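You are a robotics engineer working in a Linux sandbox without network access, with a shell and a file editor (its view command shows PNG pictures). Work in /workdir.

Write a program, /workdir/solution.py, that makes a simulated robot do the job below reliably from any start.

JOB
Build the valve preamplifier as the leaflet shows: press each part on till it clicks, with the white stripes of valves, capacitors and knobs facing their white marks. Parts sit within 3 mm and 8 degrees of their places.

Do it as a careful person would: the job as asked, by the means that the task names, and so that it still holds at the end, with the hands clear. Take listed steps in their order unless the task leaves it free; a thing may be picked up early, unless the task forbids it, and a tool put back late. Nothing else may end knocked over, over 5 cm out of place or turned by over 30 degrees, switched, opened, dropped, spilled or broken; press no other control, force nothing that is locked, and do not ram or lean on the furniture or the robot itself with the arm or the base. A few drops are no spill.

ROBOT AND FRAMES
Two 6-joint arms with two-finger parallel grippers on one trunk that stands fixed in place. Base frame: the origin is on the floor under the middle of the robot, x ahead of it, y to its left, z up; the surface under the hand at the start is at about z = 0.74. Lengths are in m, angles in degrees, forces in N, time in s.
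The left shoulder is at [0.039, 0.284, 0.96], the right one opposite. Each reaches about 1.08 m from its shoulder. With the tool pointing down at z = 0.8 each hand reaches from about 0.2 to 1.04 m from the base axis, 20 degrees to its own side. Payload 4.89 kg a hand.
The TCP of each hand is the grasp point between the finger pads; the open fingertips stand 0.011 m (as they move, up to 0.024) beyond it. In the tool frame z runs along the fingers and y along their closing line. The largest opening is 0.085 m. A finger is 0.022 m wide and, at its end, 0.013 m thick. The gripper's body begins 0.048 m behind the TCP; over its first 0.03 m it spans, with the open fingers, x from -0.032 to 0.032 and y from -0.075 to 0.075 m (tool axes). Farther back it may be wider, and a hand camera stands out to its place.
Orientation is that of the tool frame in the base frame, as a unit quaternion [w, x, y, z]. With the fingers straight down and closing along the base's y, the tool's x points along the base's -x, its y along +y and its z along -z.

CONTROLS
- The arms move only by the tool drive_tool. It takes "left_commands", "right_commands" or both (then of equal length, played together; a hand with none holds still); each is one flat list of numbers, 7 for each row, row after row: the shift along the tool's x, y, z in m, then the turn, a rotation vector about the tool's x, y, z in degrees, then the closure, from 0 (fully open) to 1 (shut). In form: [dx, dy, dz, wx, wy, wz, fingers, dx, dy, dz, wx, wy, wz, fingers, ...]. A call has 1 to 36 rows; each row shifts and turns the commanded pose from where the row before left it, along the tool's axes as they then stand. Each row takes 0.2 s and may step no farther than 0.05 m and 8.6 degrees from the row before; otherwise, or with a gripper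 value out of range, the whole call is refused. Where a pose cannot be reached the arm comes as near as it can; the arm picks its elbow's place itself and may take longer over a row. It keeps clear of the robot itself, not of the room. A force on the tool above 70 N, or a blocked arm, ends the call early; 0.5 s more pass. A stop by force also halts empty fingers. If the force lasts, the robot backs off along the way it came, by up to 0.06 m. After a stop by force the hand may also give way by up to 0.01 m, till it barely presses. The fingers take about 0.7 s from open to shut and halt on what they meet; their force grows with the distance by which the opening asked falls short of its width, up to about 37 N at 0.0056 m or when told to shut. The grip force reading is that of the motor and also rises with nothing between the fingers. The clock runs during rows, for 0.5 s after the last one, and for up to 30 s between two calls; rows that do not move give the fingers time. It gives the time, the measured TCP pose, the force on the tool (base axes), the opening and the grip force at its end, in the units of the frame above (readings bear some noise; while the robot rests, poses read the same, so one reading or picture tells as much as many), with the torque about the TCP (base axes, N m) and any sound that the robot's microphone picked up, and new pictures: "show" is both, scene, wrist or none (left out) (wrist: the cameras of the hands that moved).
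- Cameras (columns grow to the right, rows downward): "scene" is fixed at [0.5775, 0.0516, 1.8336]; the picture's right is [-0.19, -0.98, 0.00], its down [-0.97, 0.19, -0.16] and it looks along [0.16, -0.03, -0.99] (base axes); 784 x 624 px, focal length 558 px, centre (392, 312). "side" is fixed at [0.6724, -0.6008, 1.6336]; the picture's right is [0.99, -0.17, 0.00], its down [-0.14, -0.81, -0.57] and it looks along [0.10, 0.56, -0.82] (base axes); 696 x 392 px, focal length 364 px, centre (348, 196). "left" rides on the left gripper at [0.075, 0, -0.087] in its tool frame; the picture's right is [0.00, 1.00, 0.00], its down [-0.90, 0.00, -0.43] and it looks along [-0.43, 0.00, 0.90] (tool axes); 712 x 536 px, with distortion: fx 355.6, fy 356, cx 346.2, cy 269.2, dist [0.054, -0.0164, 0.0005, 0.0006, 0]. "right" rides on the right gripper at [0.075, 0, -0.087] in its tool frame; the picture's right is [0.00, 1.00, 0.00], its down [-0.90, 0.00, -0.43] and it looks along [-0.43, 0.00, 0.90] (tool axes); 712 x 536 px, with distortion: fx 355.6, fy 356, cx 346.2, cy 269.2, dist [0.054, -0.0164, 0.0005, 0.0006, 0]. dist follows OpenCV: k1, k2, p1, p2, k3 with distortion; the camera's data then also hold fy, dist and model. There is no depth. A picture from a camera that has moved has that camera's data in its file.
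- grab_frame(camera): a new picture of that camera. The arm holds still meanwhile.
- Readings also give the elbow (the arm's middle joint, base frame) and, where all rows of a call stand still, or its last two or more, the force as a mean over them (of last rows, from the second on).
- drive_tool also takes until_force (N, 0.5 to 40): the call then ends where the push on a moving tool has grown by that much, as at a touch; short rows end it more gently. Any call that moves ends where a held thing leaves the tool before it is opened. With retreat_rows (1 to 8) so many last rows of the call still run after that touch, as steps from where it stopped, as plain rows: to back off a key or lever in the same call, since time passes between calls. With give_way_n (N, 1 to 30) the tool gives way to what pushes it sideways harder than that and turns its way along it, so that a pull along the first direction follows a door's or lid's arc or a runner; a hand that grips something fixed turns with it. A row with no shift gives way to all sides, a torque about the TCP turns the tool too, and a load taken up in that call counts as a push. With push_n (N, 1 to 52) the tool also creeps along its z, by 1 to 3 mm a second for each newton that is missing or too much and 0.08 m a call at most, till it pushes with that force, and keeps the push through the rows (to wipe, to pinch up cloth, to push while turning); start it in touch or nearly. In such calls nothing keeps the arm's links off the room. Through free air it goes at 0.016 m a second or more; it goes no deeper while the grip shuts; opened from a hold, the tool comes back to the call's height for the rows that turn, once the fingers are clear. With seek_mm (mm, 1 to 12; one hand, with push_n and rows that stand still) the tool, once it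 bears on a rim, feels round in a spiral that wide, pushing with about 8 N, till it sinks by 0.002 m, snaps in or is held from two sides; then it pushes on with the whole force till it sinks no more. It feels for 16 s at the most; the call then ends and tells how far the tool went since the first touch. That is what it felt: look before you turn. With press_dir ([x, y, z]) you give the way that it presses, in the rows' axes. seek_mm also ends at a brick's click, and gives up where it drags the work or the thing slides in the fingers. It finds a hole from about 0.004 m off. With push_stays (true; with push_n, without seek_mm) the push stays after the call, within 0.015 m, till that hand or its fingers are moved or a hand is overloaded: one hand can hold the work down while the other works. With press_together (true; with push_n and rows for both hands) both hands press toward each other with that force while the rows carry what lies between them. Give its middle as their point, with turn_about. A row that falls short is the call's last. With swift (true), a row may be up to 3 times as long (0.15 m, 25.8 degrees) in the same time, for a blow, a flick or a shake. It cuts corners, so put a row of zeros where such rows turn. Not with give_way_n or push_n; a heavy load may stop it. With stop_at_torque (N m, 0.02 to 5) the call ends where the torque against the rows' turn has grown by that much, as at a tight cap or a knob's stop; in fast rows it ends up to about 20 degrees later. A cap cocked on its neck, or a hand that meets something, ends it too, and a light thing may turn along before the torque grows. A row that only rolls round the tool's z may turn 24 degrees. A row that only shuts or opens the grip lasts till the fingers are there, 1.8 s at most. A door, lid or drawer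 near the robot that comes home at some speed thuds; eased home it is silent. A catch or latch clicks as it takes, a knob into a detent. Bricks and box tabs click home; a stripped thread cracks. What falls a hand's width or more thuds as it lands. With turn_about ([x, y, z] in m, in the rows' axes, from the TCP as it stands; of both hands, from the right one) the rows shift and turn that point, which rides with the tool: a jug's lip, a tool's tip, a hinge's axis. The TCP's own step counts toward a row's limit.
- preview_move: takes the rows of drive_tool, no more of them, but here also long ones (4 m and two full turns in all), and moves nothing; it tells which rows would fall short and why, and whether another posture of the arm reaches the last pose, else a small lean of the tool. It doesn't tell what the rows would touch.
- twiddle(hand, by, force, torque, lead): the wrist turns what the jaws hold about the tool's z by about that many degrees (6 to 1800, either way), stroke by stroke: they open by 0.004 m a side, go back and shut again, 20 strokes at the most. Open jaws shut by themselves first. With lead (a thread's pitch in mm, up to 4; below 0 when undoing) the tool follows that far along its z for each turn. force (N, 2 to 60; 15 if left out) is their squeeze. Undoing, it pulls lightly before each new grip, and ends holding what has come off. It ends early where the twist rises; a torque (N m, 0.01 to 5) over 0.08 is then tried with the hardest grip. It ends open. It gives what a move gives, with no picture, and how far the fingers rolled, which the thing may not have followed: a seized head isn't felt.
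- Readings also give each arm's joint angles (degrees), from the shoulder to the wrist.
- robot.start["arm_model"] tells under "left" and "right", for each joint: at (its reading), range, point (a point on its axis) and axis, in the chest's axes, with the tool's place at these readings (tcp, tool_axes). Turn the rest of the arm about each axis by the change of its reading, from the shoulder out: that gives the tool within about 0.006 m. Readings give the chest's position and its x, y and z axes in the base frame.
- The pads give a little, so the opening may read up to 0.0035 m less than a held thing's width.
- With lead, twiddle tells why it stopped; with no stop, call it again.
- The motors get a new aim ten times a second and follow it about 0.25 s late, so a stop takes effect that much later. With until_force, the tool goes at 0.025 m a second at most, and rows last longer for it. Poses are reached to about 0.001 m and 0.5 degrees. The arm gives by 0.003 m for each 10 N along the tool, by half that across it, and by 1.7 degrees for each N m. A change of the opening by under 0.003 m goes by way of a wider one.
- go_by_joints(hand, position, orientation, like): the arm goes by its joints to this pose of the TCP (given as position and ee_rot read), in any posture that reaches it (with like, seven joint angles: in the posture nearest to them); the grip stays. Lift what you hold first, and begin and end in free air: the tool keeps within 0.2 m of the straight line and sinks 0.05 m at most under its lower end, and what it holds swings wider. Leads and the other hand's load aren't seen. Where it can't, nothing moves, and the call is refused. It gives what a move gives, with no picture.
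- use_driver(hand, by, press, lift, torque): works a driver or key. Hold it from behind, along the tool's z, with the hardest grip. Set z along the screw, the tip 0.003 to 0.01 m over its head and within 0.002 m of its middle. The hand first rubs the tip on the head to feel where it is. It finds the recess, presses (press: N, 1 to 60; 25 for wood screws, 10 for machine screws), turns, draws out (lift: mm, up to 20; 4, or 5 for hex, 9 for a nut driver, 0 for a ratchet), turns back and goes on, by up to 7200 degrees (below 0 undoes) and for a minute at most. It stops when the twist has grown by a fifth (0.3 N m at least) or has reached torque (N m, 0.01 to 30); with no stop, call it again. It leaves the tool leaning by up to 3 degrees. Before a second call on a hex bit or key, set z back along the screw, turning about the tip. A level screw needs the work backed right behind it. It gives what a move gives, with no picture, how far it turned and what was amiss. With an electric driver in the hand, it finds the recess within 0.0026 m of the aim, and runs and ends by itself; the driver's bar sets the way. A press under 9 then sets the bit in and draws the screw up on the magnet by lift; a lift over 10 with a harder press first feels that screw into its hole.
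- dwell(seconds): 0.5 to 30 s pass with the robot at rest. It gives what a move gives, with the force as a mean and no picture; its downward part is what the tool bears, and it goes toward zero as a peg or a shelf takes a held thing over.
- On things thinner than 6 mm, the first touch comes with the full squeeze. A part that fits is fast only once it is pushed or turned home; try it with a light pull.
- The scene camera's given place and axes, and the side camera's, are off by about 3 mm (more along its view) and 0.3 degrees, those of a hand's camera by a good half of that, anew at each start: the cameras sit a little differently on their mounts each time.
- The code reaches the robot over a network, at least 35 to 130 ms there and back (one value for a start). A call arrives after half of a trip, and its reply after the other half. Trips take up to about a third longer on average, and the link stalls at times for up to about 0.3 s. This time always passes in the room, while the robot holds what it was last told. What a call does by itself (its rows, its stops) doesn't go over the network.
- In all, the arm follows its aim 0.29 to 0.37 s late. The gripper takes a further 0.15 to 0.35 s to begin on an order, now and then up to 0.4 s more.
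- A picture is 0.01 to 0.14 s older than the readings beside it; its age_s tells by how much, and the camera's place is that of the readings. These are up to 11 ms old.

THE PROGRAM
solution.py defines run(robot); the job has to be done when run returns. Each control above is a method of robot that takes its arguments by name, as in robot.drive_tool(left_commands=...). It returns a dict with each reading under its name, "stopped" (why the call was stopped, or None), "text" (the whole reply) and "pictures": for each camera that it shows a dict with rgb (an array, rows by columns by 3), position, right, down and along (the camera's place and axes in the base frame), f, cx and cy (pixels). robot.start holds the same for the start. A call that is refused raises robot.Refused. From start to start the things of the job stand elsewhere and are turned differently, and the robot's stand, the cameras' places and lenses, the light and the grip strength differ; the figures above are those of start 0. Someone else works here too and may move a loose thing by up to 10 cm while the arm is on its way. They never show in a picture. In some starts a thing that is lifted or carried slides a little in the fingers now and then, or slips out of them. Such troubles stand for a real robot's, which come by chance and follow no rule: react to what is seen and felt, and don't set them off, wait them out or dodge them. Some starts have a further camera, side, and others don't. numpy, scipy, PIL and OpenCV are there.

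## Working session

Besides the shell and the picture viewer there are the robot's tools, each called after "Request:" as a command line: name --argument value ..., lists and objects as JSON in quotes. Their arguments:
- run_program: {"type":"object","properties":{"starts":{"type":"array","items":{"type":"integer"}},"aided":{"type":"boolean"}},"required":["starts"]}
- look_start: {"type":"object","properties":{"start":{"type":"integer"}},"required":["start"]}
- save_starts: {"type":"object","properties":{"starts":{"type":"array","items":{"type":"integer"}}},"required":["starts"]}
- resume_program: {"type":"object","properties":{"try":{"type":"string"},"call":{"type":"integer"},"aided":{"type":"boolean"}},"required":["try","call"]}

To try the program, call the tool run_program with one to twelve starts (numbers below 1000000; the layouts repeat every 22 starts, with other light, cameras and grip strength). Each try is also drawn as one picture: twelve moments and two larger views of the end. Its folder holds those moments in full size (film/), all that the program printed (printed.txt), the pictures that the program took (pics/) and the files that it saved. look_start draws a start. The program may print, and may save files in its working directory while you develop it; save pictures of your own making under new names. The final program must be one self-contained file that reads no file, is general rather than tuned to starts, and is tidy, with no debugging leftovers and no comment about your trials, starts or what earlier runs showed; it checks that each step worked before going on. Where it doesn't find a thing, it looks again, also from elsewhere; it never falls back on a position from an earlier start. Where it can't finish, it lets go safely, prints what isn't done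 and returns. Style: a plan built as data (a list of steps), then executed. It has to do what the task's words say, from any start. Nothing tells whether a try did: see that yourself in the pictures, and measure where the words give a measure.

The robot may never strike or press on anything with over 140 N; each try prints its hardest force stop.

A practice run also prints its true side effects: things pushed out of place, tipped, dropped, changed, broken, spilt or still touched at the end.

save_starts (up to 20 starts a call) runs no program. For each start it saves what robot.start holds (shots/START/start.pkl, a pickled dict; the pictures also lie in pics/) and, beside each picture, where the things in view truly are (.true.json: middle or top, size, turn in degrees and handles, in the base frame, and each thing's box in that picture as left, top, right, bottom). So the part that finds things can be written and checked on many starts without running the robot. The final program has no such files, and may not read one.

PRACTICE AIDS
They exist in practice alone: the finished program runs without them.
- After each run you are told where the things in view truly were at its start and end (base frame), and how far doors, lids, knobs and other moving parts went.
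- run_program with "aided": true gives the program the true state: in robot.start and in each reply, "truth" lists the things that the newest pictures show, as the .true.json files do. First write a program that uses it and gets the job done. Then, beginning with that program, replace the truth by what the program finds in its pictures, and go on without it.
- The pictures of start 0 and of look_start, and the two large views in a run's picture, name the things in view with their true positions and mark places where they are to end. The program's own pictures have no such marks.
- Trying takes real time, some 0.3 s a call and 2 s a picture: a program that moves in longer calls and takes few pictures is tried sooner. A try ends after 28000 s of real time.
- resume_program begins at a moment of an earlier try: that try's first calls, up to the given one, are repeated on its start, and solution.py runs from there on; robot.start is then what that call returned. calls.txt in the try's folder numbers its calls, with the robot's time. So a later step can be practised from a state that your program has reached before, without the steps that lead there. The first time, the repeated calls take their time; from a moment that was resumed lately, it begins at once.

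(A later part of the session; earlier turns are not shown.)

```bash
cd /workdir; wc -l src/*; cat src/s1*; cat src/s2*
```

```text
   105 src/s1_head.py
   336 src/s2_geometry.py
   370 src/s3_vision.py
   337 src/s4_finders.py
   192 src/s5_bench.py
   375 src/s6_planner.py
   124 src/s7_arm.py
   329 src/s8_builder.py
  2168 total
"""Builds the valve preamplifier as its leaflet shows.

PLAN lists the leaflet's steps. For each one the robot finds a loose part, looks at it
closely, plans a grip that suits both the part's place and its seat (by way of a resting
place where no single grip does), carries it over, presses it home and checks the result.

Poses are 4 x 4 matrices; lengths are in m, angles in degrees, forces in N. A part's frame
lies in the middle of its body's underside, with z up its axis and x toward its white
stripe. The chassis's frame lies on the table, with x to its right and y to its back.
"""
import itertools
from dataclasses import dataclass, field, replace
from functools import lru_cache

import cv2
import numpy as np
from scipy.optimize import least_squares
from scipy.spatial.transform import Rotation


# ------------------------------------------------------------------ the kit and the plan

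@dataclass(frozen=True)
class Kind:
    name: str
    colour: str
    half: tuple            # half the body's size along x and y
    height: float
    pins: float = 0.0      # how far the pins stand out below the body
    entry: float = 0.0     # height over its seat at which it begins to engage
    grips: tuple = ()      # (height on the axis, depth behind the fingertips, cost)
    is_round: bool = True
    is_marked: bool = True
    second_colour: str = 'grey'
    play: float = 7.0      # by how much it may be turned and still find its holes


VALVE = Kind('valve', 'dark', (0.015, 0.015), 0.070, 0.011, 0.011,
             ((0.017, 0.009, 0.0), (0.042, 0.015, 0.3), (0.030, 0.004, 1.5)))
SHIELD = Kind('shield', 'copper', (0.0218, 0.0218), 0.068, 0.0, 0.0135,
              ((0.054, 0.014, 0.0), (0.061, 0.008, 0.5), (0.034, 0.010, 1.5)),
              is_marked=False, second_colour='shade')
INPUT = Kind('green transformer', 'green', (0.0187, 0.0227), 0.058, 0.011, 0.011,
             ((0.037, 0.015, 0.0), (0.048, 0.010, 0.5), (0.029, 0.008, 1.0)), is_round=False, is_marked=False)
OUTPUT = replace(INPUT, name='yellow transformer', colour='yellow')
CAPACITOR = Kind('capacitor', 'blue', (0.0132, 0.0132), 0.042, 0.011, 0.011,
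                 ((0.026, 0.015, 0.0), (0.030, 0.008, 0.7), (0.024, 0.003, 1.5), (0.021, 0.0, 2.0)), play=12.0)
BLACK_KNOB = Kind('black knob', 'dark', (0.017, 0.017), 0.020, 0.0, 0.012,
                  ((0.014, 0.009, 0.0), (0.0165, 0.008, 0.3), (0.013, 0.002, 1.5)))
RED_KNOB = replace(BLACK_KNOB, name='red knob', colour='red', half=(0.013, 0.013))
KNOBS = (RED_KNOB, BLACK_KNOB)
KINDS = (CAPACITOR, INPUT, OUTPUT, RED_KNOB, SHIELD, BLACK_KNOB, VALVE)

CHASSIS = Kind('chassis', 'steel', (0.150, 0.090), 0.055, is_round=False)
BOARD = Kind('board', 'teak', (0.138, 0.068), 0.016, is_round=False)
LEAFLET = Kind('leaflet', 'paper', (0.210, 0.149), 0.004, is_round=False)
LEAFLET_LEAN = 60.0

DECK, SOCKET_TOP = CHASSIS.height, 0.0685
BACK_ROW, MIDDLE_ROW, FRONT_ROW = 0.0521, -0.0039, -0.0557
FRONT, BACK = -90.0, 90.0
BOARD_HOLES = ((-0.1052, 0.036, 0.009), (-0.0348, 0.036, 0.009), (0.0451, 0.036, 0.0145),
               (-0.1052, -0.036, 0.011), (-0.0348, -0.036, 0.011), (0.0355, -0.036, 0.011),
               (0.1085, -0.036, 0.0145))


@dataclass(frozen=True)
class Step:
    name: str
    kind: Kind
    seat: tuple            # where the part's frame ends, in the chassis's frame
    faces: float           # where its stripe then points
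    after: str = ''        # a step that this one would make impossible


PLAN = [
    Step('valve V2', VALVE, (0.0, BACK_ROW, SOCKET_TOP), FRONT),
    Step('valve V1', VALVE, (-0.058, BACK_ROW, SOCKET_TOP), FRONT),
    Step('valve V3', VALVE, (0.058, BACK_ROW, SOCKET_TOP), FRONT),
    Step('shield V2', SHIELD, (0.0, BACK_ROW, DECK), FRONT, after='valve V2'),
    Step('shield V1', SHIELD, (-0.058, BACK_ROW, DECK), FRONT, after='valve V1'),
    Step('shield V3', SHIELD, (0.058, BACK_ROW, DECK), FRONT, after='valve V3'),
    Step('transformer INPUT', INPUT, (-0.118, BACK_ROW, SOCKET_TOP), FRONT),
    Step('transformer OUTPUT', OUTPUT, (0.118, BACK_ROW, SOCKET_TOP), FRONT),
    Step('left capacitor', CAPACITOR, (-0.088, MIDDLE_ROW, SOCKET_TOP), FRONT),
    Step('right capacitor', CAPACITOR, (0.088, MIDDLE_ROW, SOCKET_TOP), FRONT),
    Step('knob BASS', RED_KNOB, (-0.040, FRONT_ROW, DECK + 0.002), BACK),
    Step('knob TREBLE', RED_KNOB, (0.040, FRONT_ROW, DECK + 0.002), BACK),
    Step('knob GAIN', BLACK_KNOB, (-0.112, FRONT_ROW, DECK + 0.002), BACK),
    Step('knob LEVEL', BLACK_KNOB, (0.112, FRONT_ROW, DECK + 0.002), BACK),
]

TABLE, TABLE_HALF = 0.74, (0.32, 0.72)     # its height, and half of the size that matters
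CLOSE = 0.30               # a look from nearer than this is good enough to grip by
X, Y, Z = np.eye(3)


class Setback(Exception):
    """Something did not go as planned; the robot takes stock and tries again."""


class Impasse(Exception):
    """Trying again would not help."""


# ------------------------------------------------------------------ poses and solids

def turn(axis, degrees):
    """Rotation matrices about one axis, for one angle or for many."""
    angles = np.radians(np.asarray(degrees, float))
    flat = Rotation.from_rotvec(angles.reshape(-1, 1) * axis).as_matrix()
    return flat.reshape(angles.shape + (3, 3))


def pose_at(position, rotation=np.eye(3)):
    position, rotation = np.asarray(position, float), np.asarray(rotation, float)
    pose = np.zeros(np.broadcast_shapes(position.shape[:-1], rotation.shape[:-2]) + (4, 4))
    pose[..., :3, :3], pose[..., :3, 3], pose[..., 3, 3] = rotation, position, 1.0
    return pose


def shifted(pose, offset):
    return pose_at(pose[..., :3, 3] + offset, pose[..., :3, :3])


def spun(pose, degrees):
    return pose @ pose_at(np.zeros(3), turn(Z, degrees))


def twisted(pose, twist, pivot):
    """The pose turned about a pivot by twist[3:] (radians) and shifted by twist[:3]."""
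    rotation = Rotation.from_rotvec(twist[3:]).as_matrix()
    return pose_at(pivot + twist[:3] - rotation @ pivot, rotation) @ pose


def apply(pose, points):
    return np.asarray(points) @ pose[:3, :3].T + pose[:3, 3]


def local(pose, points):
    return (np.asarray(points) - pose[:3, 3]) @ pose[:3, :3]


def inverse(pose):
    return np.linalg.inv(pose)


def length(vectors):
    return np.sqrt(np.sum(np.square(vectors), axis=-1))


def cross(a, b):
    return a[..., [1, 2, 0]] * b[..., [2, 0, 1]] - a[..., [2, 0, 1]] * b[..., [1, 2, 0]]


def unit(vectors):
    return vectors / (length(vectors)[..., None] + 1e-12)


def radial(degrees):
    angles = np.radians(np.asarray(degrees, float))
    return np.stack([np.cos(angles), np.sin(angles), np.zeros_like(angles)], axis=-1)


def bearing(vectors):
    return np.degrees(np.arctan2(vectors[..., 1], vectors[..., 0]))


def wrapped(degrees):
    return (degrees + 180.0) % 360.0 - 180.0


def angle_between(a, b):
    return np.degrees(np.arccos(np.clip(np.sum(unit(a) * unit(b), axis=-1), -1.0, 1.0)))


def difference(a, b):
    """Distance and angle between two poses."""
    angle = Rotation.from_matrix(a[:3, :3].T @ b[:3, :3]).magnitude()
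    return length(a[:3, 3] - b[:3, 3]), np.degrees(angle)


def flipped(kind, pose):
    """The pose of the same body with its ends swapped."""
    return pose @ pose_at(kind.height * Z, turn(X, 180.0))


def ramp(value, low, high):
    return np.clip((value - low) / (high - low), 0.0, 1.0)


class Solid:
    """A box, or a cylinder along its z, from z = low to z = high in the given frame."""

    def __init__(self, frame, half, low, high, is_round=False):
        self.pose = frame @ pose_at([0.0, 0.0, (low + high) / 2])
        self.half = np.array([*half, (high - low) / 2])
        self.is_round = is_round
        self.centre = self.pose[:3, 3]
        self.extent = np.abs(self.pose[:3, :3]) @ self.half

    def distance(self, points):
        inner = np.abs(local(self.pose, points))
        over = inner - self.half
        if self.is_round:
            over = np.stack([length(inner[..., :2]) - self.half[0], over[..., 2]], axis=-1)
        return length(np.maximum(over, 0.0)) + np.minimum(over.max(axis=-1), 0.0)

    def hides(self, eye, points):
        """Which points lie behind this solid, seen from the eye."""
        start = local(self.pose, eye)
        way = local(self.pose, points) - start + 1e-12
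        near, far = (-self.half - start) / way, (self.half - start) / way
        enter, leave = np.minimum(near, far), np.maximum(near, far)
        if self.is_round:
            a, b = np.sum(way[..., :2] ** 2, axis=-1), way[..., :2] @ start[:2]
            root = np.sqrt(np.maximum(b * b - a * (start[:2] @ start[:2] - self.half[0] ** 2), 0.0))
            enter[..., :2], leave[..., :2] = ((-b - root) / a)[..., None], ((-b + root) / a)[..., None]
        enter, leave = enter.max(axis=-1), leave.min(axis=-1)
        return (enter < leave) & (leave > 0.0) & (enter < 1.0 - 0.002 / length(way))

    def corners(self):
        return apply(self.pose, np.array(list(itertools.product((-1, 1), repeat=3))) * self.half)

    def skin(self, spacing):
        """Points spread over the surface."""
        ticks = [np.linspace(-1, 1, int(np.ceil(2 * half / spacing)) + 1) for half in self.half]
        grid = np.array(list(itertools.product(*ticks)))
        grid = grid[np.abs(grid).max(axis=1) == 1]
        if self.is_round:
            grid[:, :2] = unit(grid[:, :2]) * np.abs(grid[:, :2]).max(axis=1, keepdims=True)
        return apply(self.pose, grid * self.half)


@dataclass(eq=False)
class Thing:
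    kind: Kind
    pose: np.ndarray
    seen_from: float = np.inf      # distance of the nearest look at it
    spread: np.ndarray = field(default_factory=lambda: 0.005 ** 2 * np.eye(2))     # covariance of its x and y
    certainty: float = 0.0         # by how much, in all, close looks have favoured its stance over any other
    knows_top: bool = False        # which end is its top
    knows_face: bool = False       # which way its stripe points
    blank_sides: list = field(default_factory=list)   # directions from which no stripe showed
    looks: list = field(default_factory=list)         # places from which it was inspected
    snags: list = field(default_factory=list)         # tool poses that the hand failed to get down to
    setbacks: int = 0

    @property
    def centre(self):
        return apply(self.pose, [0.0, 0.0, self.kind.height / 2])

    @property
    def is_upright(self):
        return self.pose[2, 2] > 0.98

    @property
    def is_lying(self):
        return abs(self.pose[2, 2]) < 0.5

    @property
    def knows_stance(self):
        return self.certainty > 0.15

    @property
    def is_known(self):
        return self.seen_from < CLOSE and self.knows_stance and self.knows_top and self.knows_face

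    def is_under(self, point):
        return np.all(np.abs(local(self.pose, point)[:2]) < self.kind.half)

    def forget(self):
        """Doubts all but its rough place."""
        self.seen_from, self.spread, self.certainty = np.inf, 0.005 ** 2 * np.eye(2), 0.0
        self.knows_top, self.knows_face, self.blank_sides, self.looks = False, False, [], self.looks[-1:]

    def solids(self):
        kind = self.kind
        solids = [Solid(self.pose, kind.half, 0.0, kind.height, kind.is_round)]
        if kind.pins:
            solids.append(Solid(self.pose, [0.005 if kind is CAPACITOR else 0.009] * 2, -kind.pins, 0.0, True))
        if kind is CHASSIS:
            halves = {VALVE: (0.0195, 0.0195), INPUT: (0.023, 0.017), OUTPUT: (0.023, 0.017),
                      CAPACITOR: (0.0135, 0.0135), RED_KNOB: (0.004, 0.004), BLACK_KNOB: (0.004, 0.004)}
            solids += [Solid(self.pose @ pose_at([*step.seat[:2], 0.0]), halves[step.kind], DECK,
                             SOCKET_TOP, step.kind.is_round) for step in PLAN if step.kind in halves]
        return solids


def solids_of(things):
    return [solid for thing in things for solid in thing.solids()]


def clearance(points, radii, solids, enough=0.03):
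    """For each set of balls (sets x balls x 3), its least distance to the table and the solids."""
    axes, reach = np.ascontiguousarray(np.moveaxis(points, -1, 0)), radii + enough
    gaps = np.minimum((axes[2] - radii).min(axis=1) - TABLE, enough)
    low, high = (axes - reach).min(axis=2).T, (axes + reach).max(axis=2).T
    for solid in solids:
        centre, extent = solid.centre, solid.extent
        sets = np.nonzero(np.all((centre + extent > low) & (centre - extent < high), axis=1))[0]
        if len(sets):
            rows, balls = np.nonzero(axes[2, sets] < centre[2] + extent[2] + reach)
            for axis in (0, 1):
                is_near = np.abs(axes[axis, sets[rows], balls] - centre[axis]) < extent[axis] + reach[balls]
                rows, balls = rows[is_near], balls[is_near]
            np.minimum.at(gaps, sets[rows], solid.distance(points[sets[rows], balls]) - radii[balls])
    return gaps


# ------------------------------------------------------------------ the arms and the grippers

SIDES = {'left': 1.0, 'right': -1.0}
UPPER_ARM, FOREARM, WRIST, FLANGE, SIDESTEP = 0.425, 0.392, 0.100, 0.242, 0.134
JOINT_LOW = np.array([-100.0, -60.0, 12.0, -40.0, 22.0, -170.0])
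JOINT_HIGH = np.array([60.0, 100.0, 150.0, 255.0, 158.0, 170.0])
FULL_OPENING = 0.0853
CAMERA_SEAT, CAMERA_AXIS = np.array([0.075, 0.0, -0.087]), np.array([-0.4307, 0.0, 0.9025])
DOWNWARD = np.diag([1.0, -1.0, -1.0])


def shoulder(hand):
    return np.array([0.06, 0.42 * SIDES[hand], 0.96])


def parking(hand):
    return pose_at([0.40, 0.50 * SIDES[hand], 1.03], turn(Z, 180.0) @ DOWNWARD)


def own_body(hand):
    """The trunk and the other arm, parked."""
    return [Solid(np.eye(4), (0.16, 0.22), 0.0, 1.1), Solid(pose_at([0.24, -0.50 * SIDES[hand], 0.0]), (0.27, 0.14), 0.99, 1.6)]


def forward_kinematics(hand, joints):
    """Tool poses for sets of six joint angles, and the corners of the arm from the elbow out."""
    side, joints = SIDES[hand], np.asarray(joints, float)
    swing, lift, bend, pitch, sway, roll = np.moveaxis(joints, -1, 0)
    ahead, across = radial(-side * swing), radial(90.0 - side * swing)

    def mix(degrees, first, second):
        angles = np.radians(degrees)[..., None]
        return np.cos(angles) * first + np.sin(angles) * second

    elbow = shoulder(hand) + UPPER_ARM * mix(lift, Z, ahead)
    forearm_end = elbow + FOREARM * mix(lift + bend, Z, ahead)
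    link = mix(lift + bend - pitch + 90.0, Z, ahead)
    knee = forearm_end - side * SIDESTEP * across
    wrist = knee + WRIST * link
    along = mix(sway, -side * across, cross(across, link))
    sideways = mix(-side * roll, -link, cross(link, along))
    rotation = np.stack([sideways, cross(along, sideways), along], axis=-1)
    return pose_at(wrist + FLANGE * along, rotation), np.stack([elbow, forearm_end, knee, wrist], axis=-2)


def inverse_kinematics(hand, poses):
    """Joint angles with the elbow up and the wrist unflipped; out of reach, the elbow's is zero."""
    side, along = SIDES[hand], poses[..., :3, 2]
    wrist = poses[..., :3, 3] - FLANGE * along - shoulder(hand)
    heading = bearing(wrist) + np.degrees(np.arcsin(np.clip(side * SIDESTEP / length(wrist[..., :2]), -1, 1)))
    ahead, across = radial(heading), radial(heading + 90.0)
    link = unit(cross(along, across))
    end = wrist - WRIST * link
    out, up = np.sum(end * ahead, axis=-1), end[..., 2]
    cosine = (out ** 2 + up ** 2 - UPPER_ARM ** 2 - FOREARM ** 2) / (2 * UPPER_ARM * FOREARM)
    bend = np.arccos(np.clip(cosine, -1.0, 1.0))
    lift = np.arctan2(out, up) - np.arctan2(FOREARM * np.sin(bend), UPPER_ARM + FOREARM * np.cos(bend))
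    pitch = lift + bend - np.arctan2(-link[..., 2], np.sum(link * ahead, axis=-1))
    sway = np.radians(angle_between(along, -side * across))
    sideways = poses[..., :3, 0]
    roll = -side * np.arctan2(np.sum(sideways * cross(link, along), axis=-1), -np.sum(sideways * link, axis=-1))
    return np.degrees(np.stack([-side * np.radians(heading), lift, bend, pitch, sway, roll], axis=-1))


def within_limits(joints):
    return np.all((joints >= JOINT_LOW) & (joints <= JOINT_HIGH), axis=-1)


def fingertip(width):
    """How far the fingertips stand beyond the tool's centre at this opening."""
    return np.sqrt(0.057 ** 2 - (width / 2 - 0.0065) ** 2) - 0.033


def finger_solids(tool, width, tip):
    """Pad, back, knuckle, horn and inner link of both fingers."""
    solids = []
    for side in (-1.0, 1.0):
        for half_x, inner, outer, low, high in ((0.011, 0.0, 0.007, -0.0375, 0.0),
                                                (0.0075, 0.007, 0.0145, -0.038, -0.006),
                                                (0.0165, 0.001, 0.015, -0.051, -0.035),
                                                (0.014, 0.015, 0.033, -0.060, -0.043)):
            frame = tool @ pose_at([0.0, side * (width + inner + outer) / 2, tip])
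            solids.append(Solid(frame, (half_x, (outer - inner) / 2), low, high))
        root, end = np.array([0.0, side * 0.014, -0.080]), np.array([0.0, side * (width / 2 + 0.007), tip - 0.047])
        along = unit(end - root)
        frame = tool @ pose_at(root, np.stack([X, cross(along, X), along], axis=1))
        solids.append(Solid(frame, (0.0195, 0.0065), 0.0, length(end - root)))
    return solids


def gripper_solids(tool, width):
    """What of the gripper stands in its own camera's sight."""
    horns = [Solid(tool @ pose_at([0.0, side * (0.052 + 0.15 * width), 0.0]), (0.016, 0.014), -0.09, -0.03) for side in (-1, 1)]
    return [*finger_solids(tool, width, fingertip(width) + 0.001), *horns, Solid(tool, (0.034, 0.040), -0.075, -0.058)]


@lru_cache(maxsize=None)
def hand_balls(width, tip):
    """Balls that outline the gripper and its camera, in the tool's frame: centres and radii."""
    fingers = finger_solids(np.eye(4), width, tip)
    skin = np.vstack([solid.skin(0.008 if index % 5 < 2 else 0.015) for index, solid in enumerate(fingers)])
    skin = skin[np.min([solid.distance(skin) for solid in fingers], axis=0) > -0.001]
    balls = [(*point, 0.0) for point in skin]
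    for side in (-1.0, 1.0):
        balls += [(x, side * (0.070 - 0.0015 * n), -0.041 - 0.012 * n, 0.008)
                  for x in (-0.005, 0.005) for n in range(5)]
        balls += [(x, side * y, -0.060, 0.012) for x in (-0.010, 0.010) for y in (0.006, 0.018)]
        balls += [(x, side * 0.022, -0.080, 0.022) for x in (-0.012, 0.012)]
        balls += [(-0.043, side * 0.004, z, 0.017) for z in (-0.096, -0.112)]
    balls += [(0.0, 0.0, z, 0.041) for z in np.arange(-0.115, -0.29, -0.025)]
    balls += [(0.082, 0.0, -0.101, 0.023), (0.055, 0.0, -0.117, 0.012)]
    balls = np.array(balls)
    return balls[:, :3], balls[:, 3]


def arm_balls(hand, joints):
    """Balls along the forearm and the wrist, in the base frame: centres and radii."""
    corners = forward_kinematics(hand, joints)[1]
    shares = [(0, share) for share in np.linspace(0.0, 1.0, 7)] + [(1, -0.3), (1, 0.5), (1, 1.0), (2, -0.3), (2, 1.1)]
    centres = [corners[..., n, :] * (1 - share) + corners[..., n + 1, :] * share for n, share in shares]
    return np.stack(centres, axis=-2), np.full(len(shares), 0.055)


def robot_balls(hand, tools, joints, width, tip=None):
    """Balls round the whole arm for each of the tool poses."""
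    centres, radii = hand_balls(round(width, 3), round(fingertip(width) if tip is None else tip, 4))
    arm_centres, arm_radii = arm_balls(hand, joints)
    centres = centres @ np.swapaxes(tools[:, :3, :3], 1, 2) + tools[:, None, :3, 3]
    return np.concatenate([centres, arm_centres], axis=1), np.concatenate([radii, arm_radii])
```

```bash
cd /workdir; cat src/s8*
```

```text
# ------------------------------------------------------------------ doing the job

ATTEMPTS, MOST_LEGS, MOST_LOOKS = 8, 12, 3
MOST_SLIDE = 0.025         # how much lower than it was gripped a part may come to hang
SWEEP = [(x, y) for row, y in enumerate(np.linspace(0.5, -0.6, 6)) for x in (0.70, 0.95)[::(-1) ** row]]


class Builder:
    """Carries out the plan."""

    def __init__(self, robot):
        self.robot, self.bench = robot, Bench()
        self.arms = {hand: Arm(robot, hand) for hand in SIDES}
        self.scene_mount, self.scene_axes = np.zeros(6), np.eye(3)
        self.jammed = []           # the steps whose part is stuck short of its seat

    def build(self, plan):
        if self.persist(self.prepare):
            for step in plan:
                if step.after in ('', *(done.name for done in self.bench.done)):
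                    self.persist(self.fit, step)
        self.persist(self.park)
        left = [step.name for step in plan if step not in self.bench.done or step in self.jammed]
        print('Not done: ' + ', '.join(left) if left else 'The preamplifier is built.')

    def persist(self, task, *arguments):
        """Does a task; after a setback it frees the hands, takes stock and tries again. Tells whether it worked."""
        for attempt in range(ATTEMPTS):
            try:
                if attempt:
                    self.survey()
                task(*arguments)
                return True
            except (Setback, Impasse, self.robot.Refused) as trouble:
                print(f'Setback: {trouble}')
                for arm in self.arms.values():
                    self.let_go(arm)
                if isinstance(trouble, Impasse):
                    break
        return False

    # -------------------------------------------------------------- moving about

    def park(self, but=None):
        for hand, arm in self.arms.items():
            if hand != but and not arm.is_parked:
                arm.travel(parking(hand), self.bench.solids())

    def go(self, hand, tool, opening=0.0):
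        """Brings a hand to a pose, with the other one out of the way."""
        self.park(but=hand)
        arm = self.arms[hand]
        if not arm.leg:
            arm.opening = opening
        arm.travel(tool, self.bench.solids())
        return arm

    # -------------------------------------------------------------- looking

    def prepare(self):
        if not self.bench.chassis:
            self.survey()
        for hand in ('right', 'left'):
            if self.arms[hand].mount is None:
                self.calibrate(hand)

    def survey(self):
        """Looks at the whole table from above, with the arms out of the way."""
        self.park()
        view = View(self.robot.grab_frame(camera='scene')['pictures']['scene'], self.scene_mount)
        self.scene_axes = view.pose[:3, :3]
        self.bench.find_furnishings(view)
        if not self.bench.chassis:
            raise Setback('the chassis is not in sight')
        self.bench.observe(view, is_thorough=True)

    def look_down_on(self, hand, target, distance, roll=0.0):
        """A steep view of a point, with the wrist rolled about so far."""
        tools, joints, eyes = look_poses(hand, target, (distance,), self.bench.solids())
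        if not len(tools):
            raise Setback(f'the {hand} hand cannot get a view')
        costs = np.abs(joints[:, 5] - roll) + 2.0 * np.abs(angle_between(eyes - target, Z) - 20.0) + 0.3 * np.abs(joints[:, 4] - 90.0)
        return self.go(hand, tools[costs.argmin()], FULL_OPENING).look()

    def calibrate(self, hand):
        """Works out how a hand's camera sits on its mount, and where the chassis is, from three looks at it."""
        bench, chassis = self.bench, self.bench.chassis
        views = [self.look_down_on(hand, chassis.pose[:3, 3] + DECK * Z, 0.22, roll * SIDES[hand]) for roll in (-110.0, 0.0, 110.0)]
        pose, mount = fit_chassis(views, chassis.pose, bench.solids(chassis), reach=0.016)
        if pose is None:
            bench.chassis = None
            raise Setback('the print on the chassis is not where it should be')
        self.arms[hand].mount = mount
        if chassis.seen_from > CLOSE:
            error = pose[:3, 3] - chassis.pose[:3, 3]
            self.scene_mount[:3] += error @ self.scene_axes
            for thing in (bench.board, bench.leaflet, *bench.loose):
                if thing and thing.seen_from > 0.5:
                    thing.pose = shifted(thing.pose, error)
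        chassis.pose, chassis.seen_from = pose, 0.22
        for view in views:
            bench.observe(view)

    def locate_chassis(self, view, hand):
        """Brings the chassis's pose up to date, where a hand's view shows enough of its print."""
        chassis, solids = self.bench.chassis, self.bench.solids(self.bench.chassis)
        if landmarks_in_sight(view, chassis.pose, solids).sum() >= 15:
            pose = fit_chassis([view], chassis.pose, solids, self.arms[hand].mount, 0.004 if chassis.seen_from < CLOSE else 0.016)[0]
            chassis.seen_from = np.inf if pose is None else 0.22
            if pose is None:
                raise Setback('the chassis is not where it was')
            chassis.pose = pose

    def inspect(self, part):
        """Looks at a part from close by till its place, its stance, its top and its stripe are known, or no look helps."""
        for _ in range(2 * MOST_LOOKS):
            if part not in self.bench.loose or len(part.looks) >= MOST_LOOKS or part.is_known:
                break
            look = plan_look(self.bench, part, {hand: (arm.joints, not arm.is_parked) for hand, arm in self.arms.items()})
            if not look:
                break
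            hand, tool, eye = look
            part.looks.append(eye)
            self.bench.observe(self.go(hand, tool, FULL_OPENING).look())
        if part.blank_sides and not part.knows_face:
            part.pose = spun(part.pose, bearing(unseen_sides(part).sum(axis=0)))

    def find(self, kind):
        """The loose parts of a kind, once every loose part has been inspected; searches the table where there is none."""
        for place in (None, *SWEEP, None):
            for _ in range(MOST_LOOKS):
                parts = list(self.bench.loose)
                for part in sorted(parts, key=lambda part: -part.centre[1]):
                    self.inspect(part)
                if parts == self.bench.loose:
                    break
            if self.bench.loose_of(kind):
                return self.bench.loose_of(kind)
            if place:
                self.bench.observe(self.look_down_on(nearer_hand(place), np.array([*place, TABLE]), 0.30), is_thorough=True)
            else:
                self.survey()
        raise Impasse(f'no {kind.name} is to be found')

    # -------------------------------------------------------------- handling the parts

    def fit(self, step):
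        """Brings a part to its seat, in as many carries as that takes."""
        if self.bench.chassis.seen_from > CLOSE:
            middle = self.bench.chassis.pose[:3, 3] + DECK * Z
            self.locate_chassis(self.look_down_on(nearer_hand(middle), middle, 0.22), nearer_hand(middle))
        for _ in range(MOST_LEGS):
            if step in self.bench.done:
                return
            if self.bench.board and np.isinf(self.bench.board.seen_from):
                self.survey()
            leg = choose_leg(self.bench, self.find(step.kind), step)
            try:
                if self.pick(leg):
                    self.deliver(self.arms[leg.hand], step)
            except Setback:
                leg.part.setbacks += 1
                self.bench.upset.add(leg.part.kind)
                raise
        raise Setback(f'{step.name} takes too many carries')

    def pick(self, leg):
        """Grips the leg's part and lifts it; tells False where the plan turns out to hold no longer."""
        bench, part, grip, planned = self.bench, leg.part, leg.grip, leg.part.pose
        arm = self.go(leg.hand, shifted(part.pose @ grip.tool, HOVER * Z), grip.opening)
        arm.has_clicked = False
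        bench.observe(arm.look())
        tool = part.pose @ grip.tool
        if (part not in bench.loose or np.any(np.array(difference(planned, part.pose)) > (0.006, 8.0))
                or (leg.is_last and not part.knows_face)
                or not is_accessible(leg.hand, tool, grip, bench.solids(part))):
            return False
        if arm.come_down(tool) > 0.003:
            part.forget()
            part.snags.append(tool)
            raise Setback(f'the fingers met something on the way down to the {part.kind.name}')
        arm.settle(tool)
        arm.set_opening(0.0)
        if not arm.is_closed_on(grip):
            arm.set_opening(max(grip.opening, arm.width + SLACK))
            part.forget()
            raise Setback(f'the fingers did not close on the {part.kind.name}')
        arm.leg, arm.load = leg, pose_at(local(arm.pose, tool[:3, 3]) * [1.0, 0.0, 1.0]) @ inverse(grip.tool)
        bench.loose.remove(part)
        bench.held = part
        for step in bench.open_steps(part.kind):
            if length(bench.seat(step)[:3, 3] - part.pose[:3, 3]) < 0.02 and part.is_upright and arm.is_held_back():
                self.finish(arm, step)
                return False
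        arm.rise()
        return True

    def deliver(self, arm, step):
        """Carries the held part to its leg's goal, which moves along with the chassis or the board under it."""
        bench, leg, kind = self.bench, arm.leg, arm.leg.part.kind
        self.carry(arm, leg.goal)
        view = arm.look()
        angle = turn_in_hand(view, kind, arm.pose @ arm.load) if leg.is_last and kind in KNOBS else 0.0
        view.screens += Thing(kind, arm.pose @ arm.load).solids()
        base = next((slab for slab in bench.slabs() if slab.is_under(leg.goal[:3, 3])), None)
        before = base and base.pose
        bench.observe(view)
        if leg.is_last:
            self.locate_chassis(view, arm.hand)
        elif base and np.isinf(base.seen_from):
            raise Setback(f'the {base.kind.name} is not where it was')
        goal = base.pose @ inverse(before) @ leg.goal if base else leg.goal
        if abs(angle) > 4.0:
            arm.load = spun(arm.load, angle)
            if not is_accessible(arm.hand, goal @ inverse(arm.load), leg.grip, bench.solids()):
                raise Setback(f'the {kind.name} has turned in the fingers')
        if leg.is_last:
            self.press(arm, goal, step)
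        elif self.put_down(arm, goal):
            self.leave(arm, goal)
        else:
            raise Setback(f'the {kind.name} does not come to rest')

    def carry(self, arm, goal):
        if arm.is_closed_on(arm.leg.grip):
            self.go(arm.hand, shifted(goal @ inverse(arm.load), HOVER * Z))
        if not arm.is_closed_on(arm.leg.grip):
            raise Setback(f'the {arm.leg.part.kind.name} has left the fingers')

    def lower(self, arm, goal, entry=0.011):
        """Brings the held part down on a place till it touches; tells how far above the place it then is."""
        tool = goal @ inverse(arm.load)
        if arm.come_down(shifted(tool, (entry + 0.003) * Z)) < 0.002:
            arm.settle(shifted(tool, (entry + 0.003) * Z))
            arm.feel_down(shifted(tool, -0.012 * Z))
        return arm.pose[2, 3] - tool[2, 3]

    def put_down(self, arm, goal):
        """Lowers the held part on a resting place, feeling for a hole where there is one; tells whether it rests there."""
        height = self.lower(arm, goal)
        if arm.leg.part.kind.pins and goal[2, 2] > 0.98 and self.bench.board and self.bench.board.is_under(goal[:3, 3]):
            if 0.005 < height < 0.016:
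                arm.push_home(8.0)
            return abs((arm.pose @ arm.load)[2, 3] - goal[2, 3]) < 0.007
        return -0.010 < height < MOST_SLIDE

    def engage(self, arm, seat, kind):
        """Feels for the way in, on the seat and then turned or beside it; tells whether the held part has found it."""
        turned = [spun(seat, count * kind.play) for count in (1, -1, 2, -2) if kind.pins]
        beside = [shifted(seat, offset) for offset in 0.0035 * radial([0.0, 120.0, 240.0])]
        for aim in (seat, *turned[:2], *beside, *turned[2:]):
            if aim is seat or is_accessible(arm.hand, aim @ inverse(arm.load), arm.leg.grip, self.bench.solids()):
                height = self.lower(arm, aim, kind.entry)
                if height > kind.entry + MOST_SLIDE or not arm.is_closed_on(arm.leg.grip):
                    break
                if arm.has_clicked or (kind is SHIELD and height < 0.003) or arm.push_home(18.0):
                    return True
                arm.glide(shifted(arm.pose, 0.004 * Z))
        return False

    def press(self, arm, seat, step):
        """Presses the held part on till it clicks; one that sticks halfway is given slack to right itself."""
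        arm.has_clicked, leg = False, arm.leg
        is_in = self.engage(arm, seat, step.kind)
        for attempt in range(3 if is_in else 0):
            if arm.has_clicked or not arm.is_closed_on(leg.grip) or (arm.pose @ arm.load)[2, 3] < seat[2, 3] - 0.005:
                break
            if attempt:
                arm.set_opening(leg.grip.width + 0.005)
                arm.set_opening(0.0)
            arm.push_home(26.0 + 7.0 * attempt)
        pose = arm.pose @ arm.load
        height = pose[2, 3] - seat[2, 3]
        if not arm.has_clicked and not (is_in and arm.is_closed_on(leg.grip) and arm.is_held_back()):
            arm.load = inverse(arm.pose) @ shifted(pose, max(-height, 0.0) * Z)
            if step.kind is SHIELD and is_in and height < 0.003:
                # A shield looks the same from both ends, but clicks only with its foot down.
                arm.load, leg.part.pose = flipped(SHIELD, arm.load), flipped(SHIELD, leg.part.pose)
            self.bench.chassis.seen_from = np.inf
            raise Setback(f'{step.name} did not click')
        self.finish(arm, step)

    def finish(self, arm, step):
        """Lets go of a part that is fast on its seat."""
        if not arm.has_clicked and (arm.pose @ arm.load)[2, 3] > self.bench.seat(step)[2, 3] + 0.005:
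            self.jammed.append(step)
        self.bench.done.append(step)
        self.release(arm)

    def leave(self, arm, goal):
        """Leaves the held part where it has come to rest."""
        part = arm.leg.part
        part.pose = shifted(goal, ((arm.pose @ arm.load)[:3, 3] - goal[:3, 3]) * [1.0, 1.0, 0.0])
        part.looks, part.blank_sides, part.spread = [], [], 0.002 ** 2 * np.eye(2)
        if arm.leg.grip.is_awkward:
            part.forget()
        self.bench.loose.append(part)
        self.release(arm)

    def release(self, arm):
        arm.set_opening(arm.leg.grip.opening)
        arm.leg = self.bench.held = None
        arm.rise()

    def let_go(self, arm):
        """Frees a hand after a setback: a part that it still holds goes back to where it came from."""
        if arm.pose[2, 3] < TABLE + 0.18:
            arm.rise()
        for _ in range(ATTEMPTS):
            if not arm.leg or arm.width < 0.01:
                break
            part = arm.leg.part
            try:
                self.go(arm.hand, shifted(part.pose @ inverse(arm.load), HOVER * Z))
            except Setback:
                continue
            self.put_down(arm, part.pose)
            self.leave(arm, part.pose)
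            part.forget()
        if arm.leg and arm.width < 0.01:
            arm.leg = self.bench.held = None


def nearer_hand(place):
    return 'left' if place[1] > 0.0 else 'right'


def run(robot):
    Builder(robot).build(PLAN)
```

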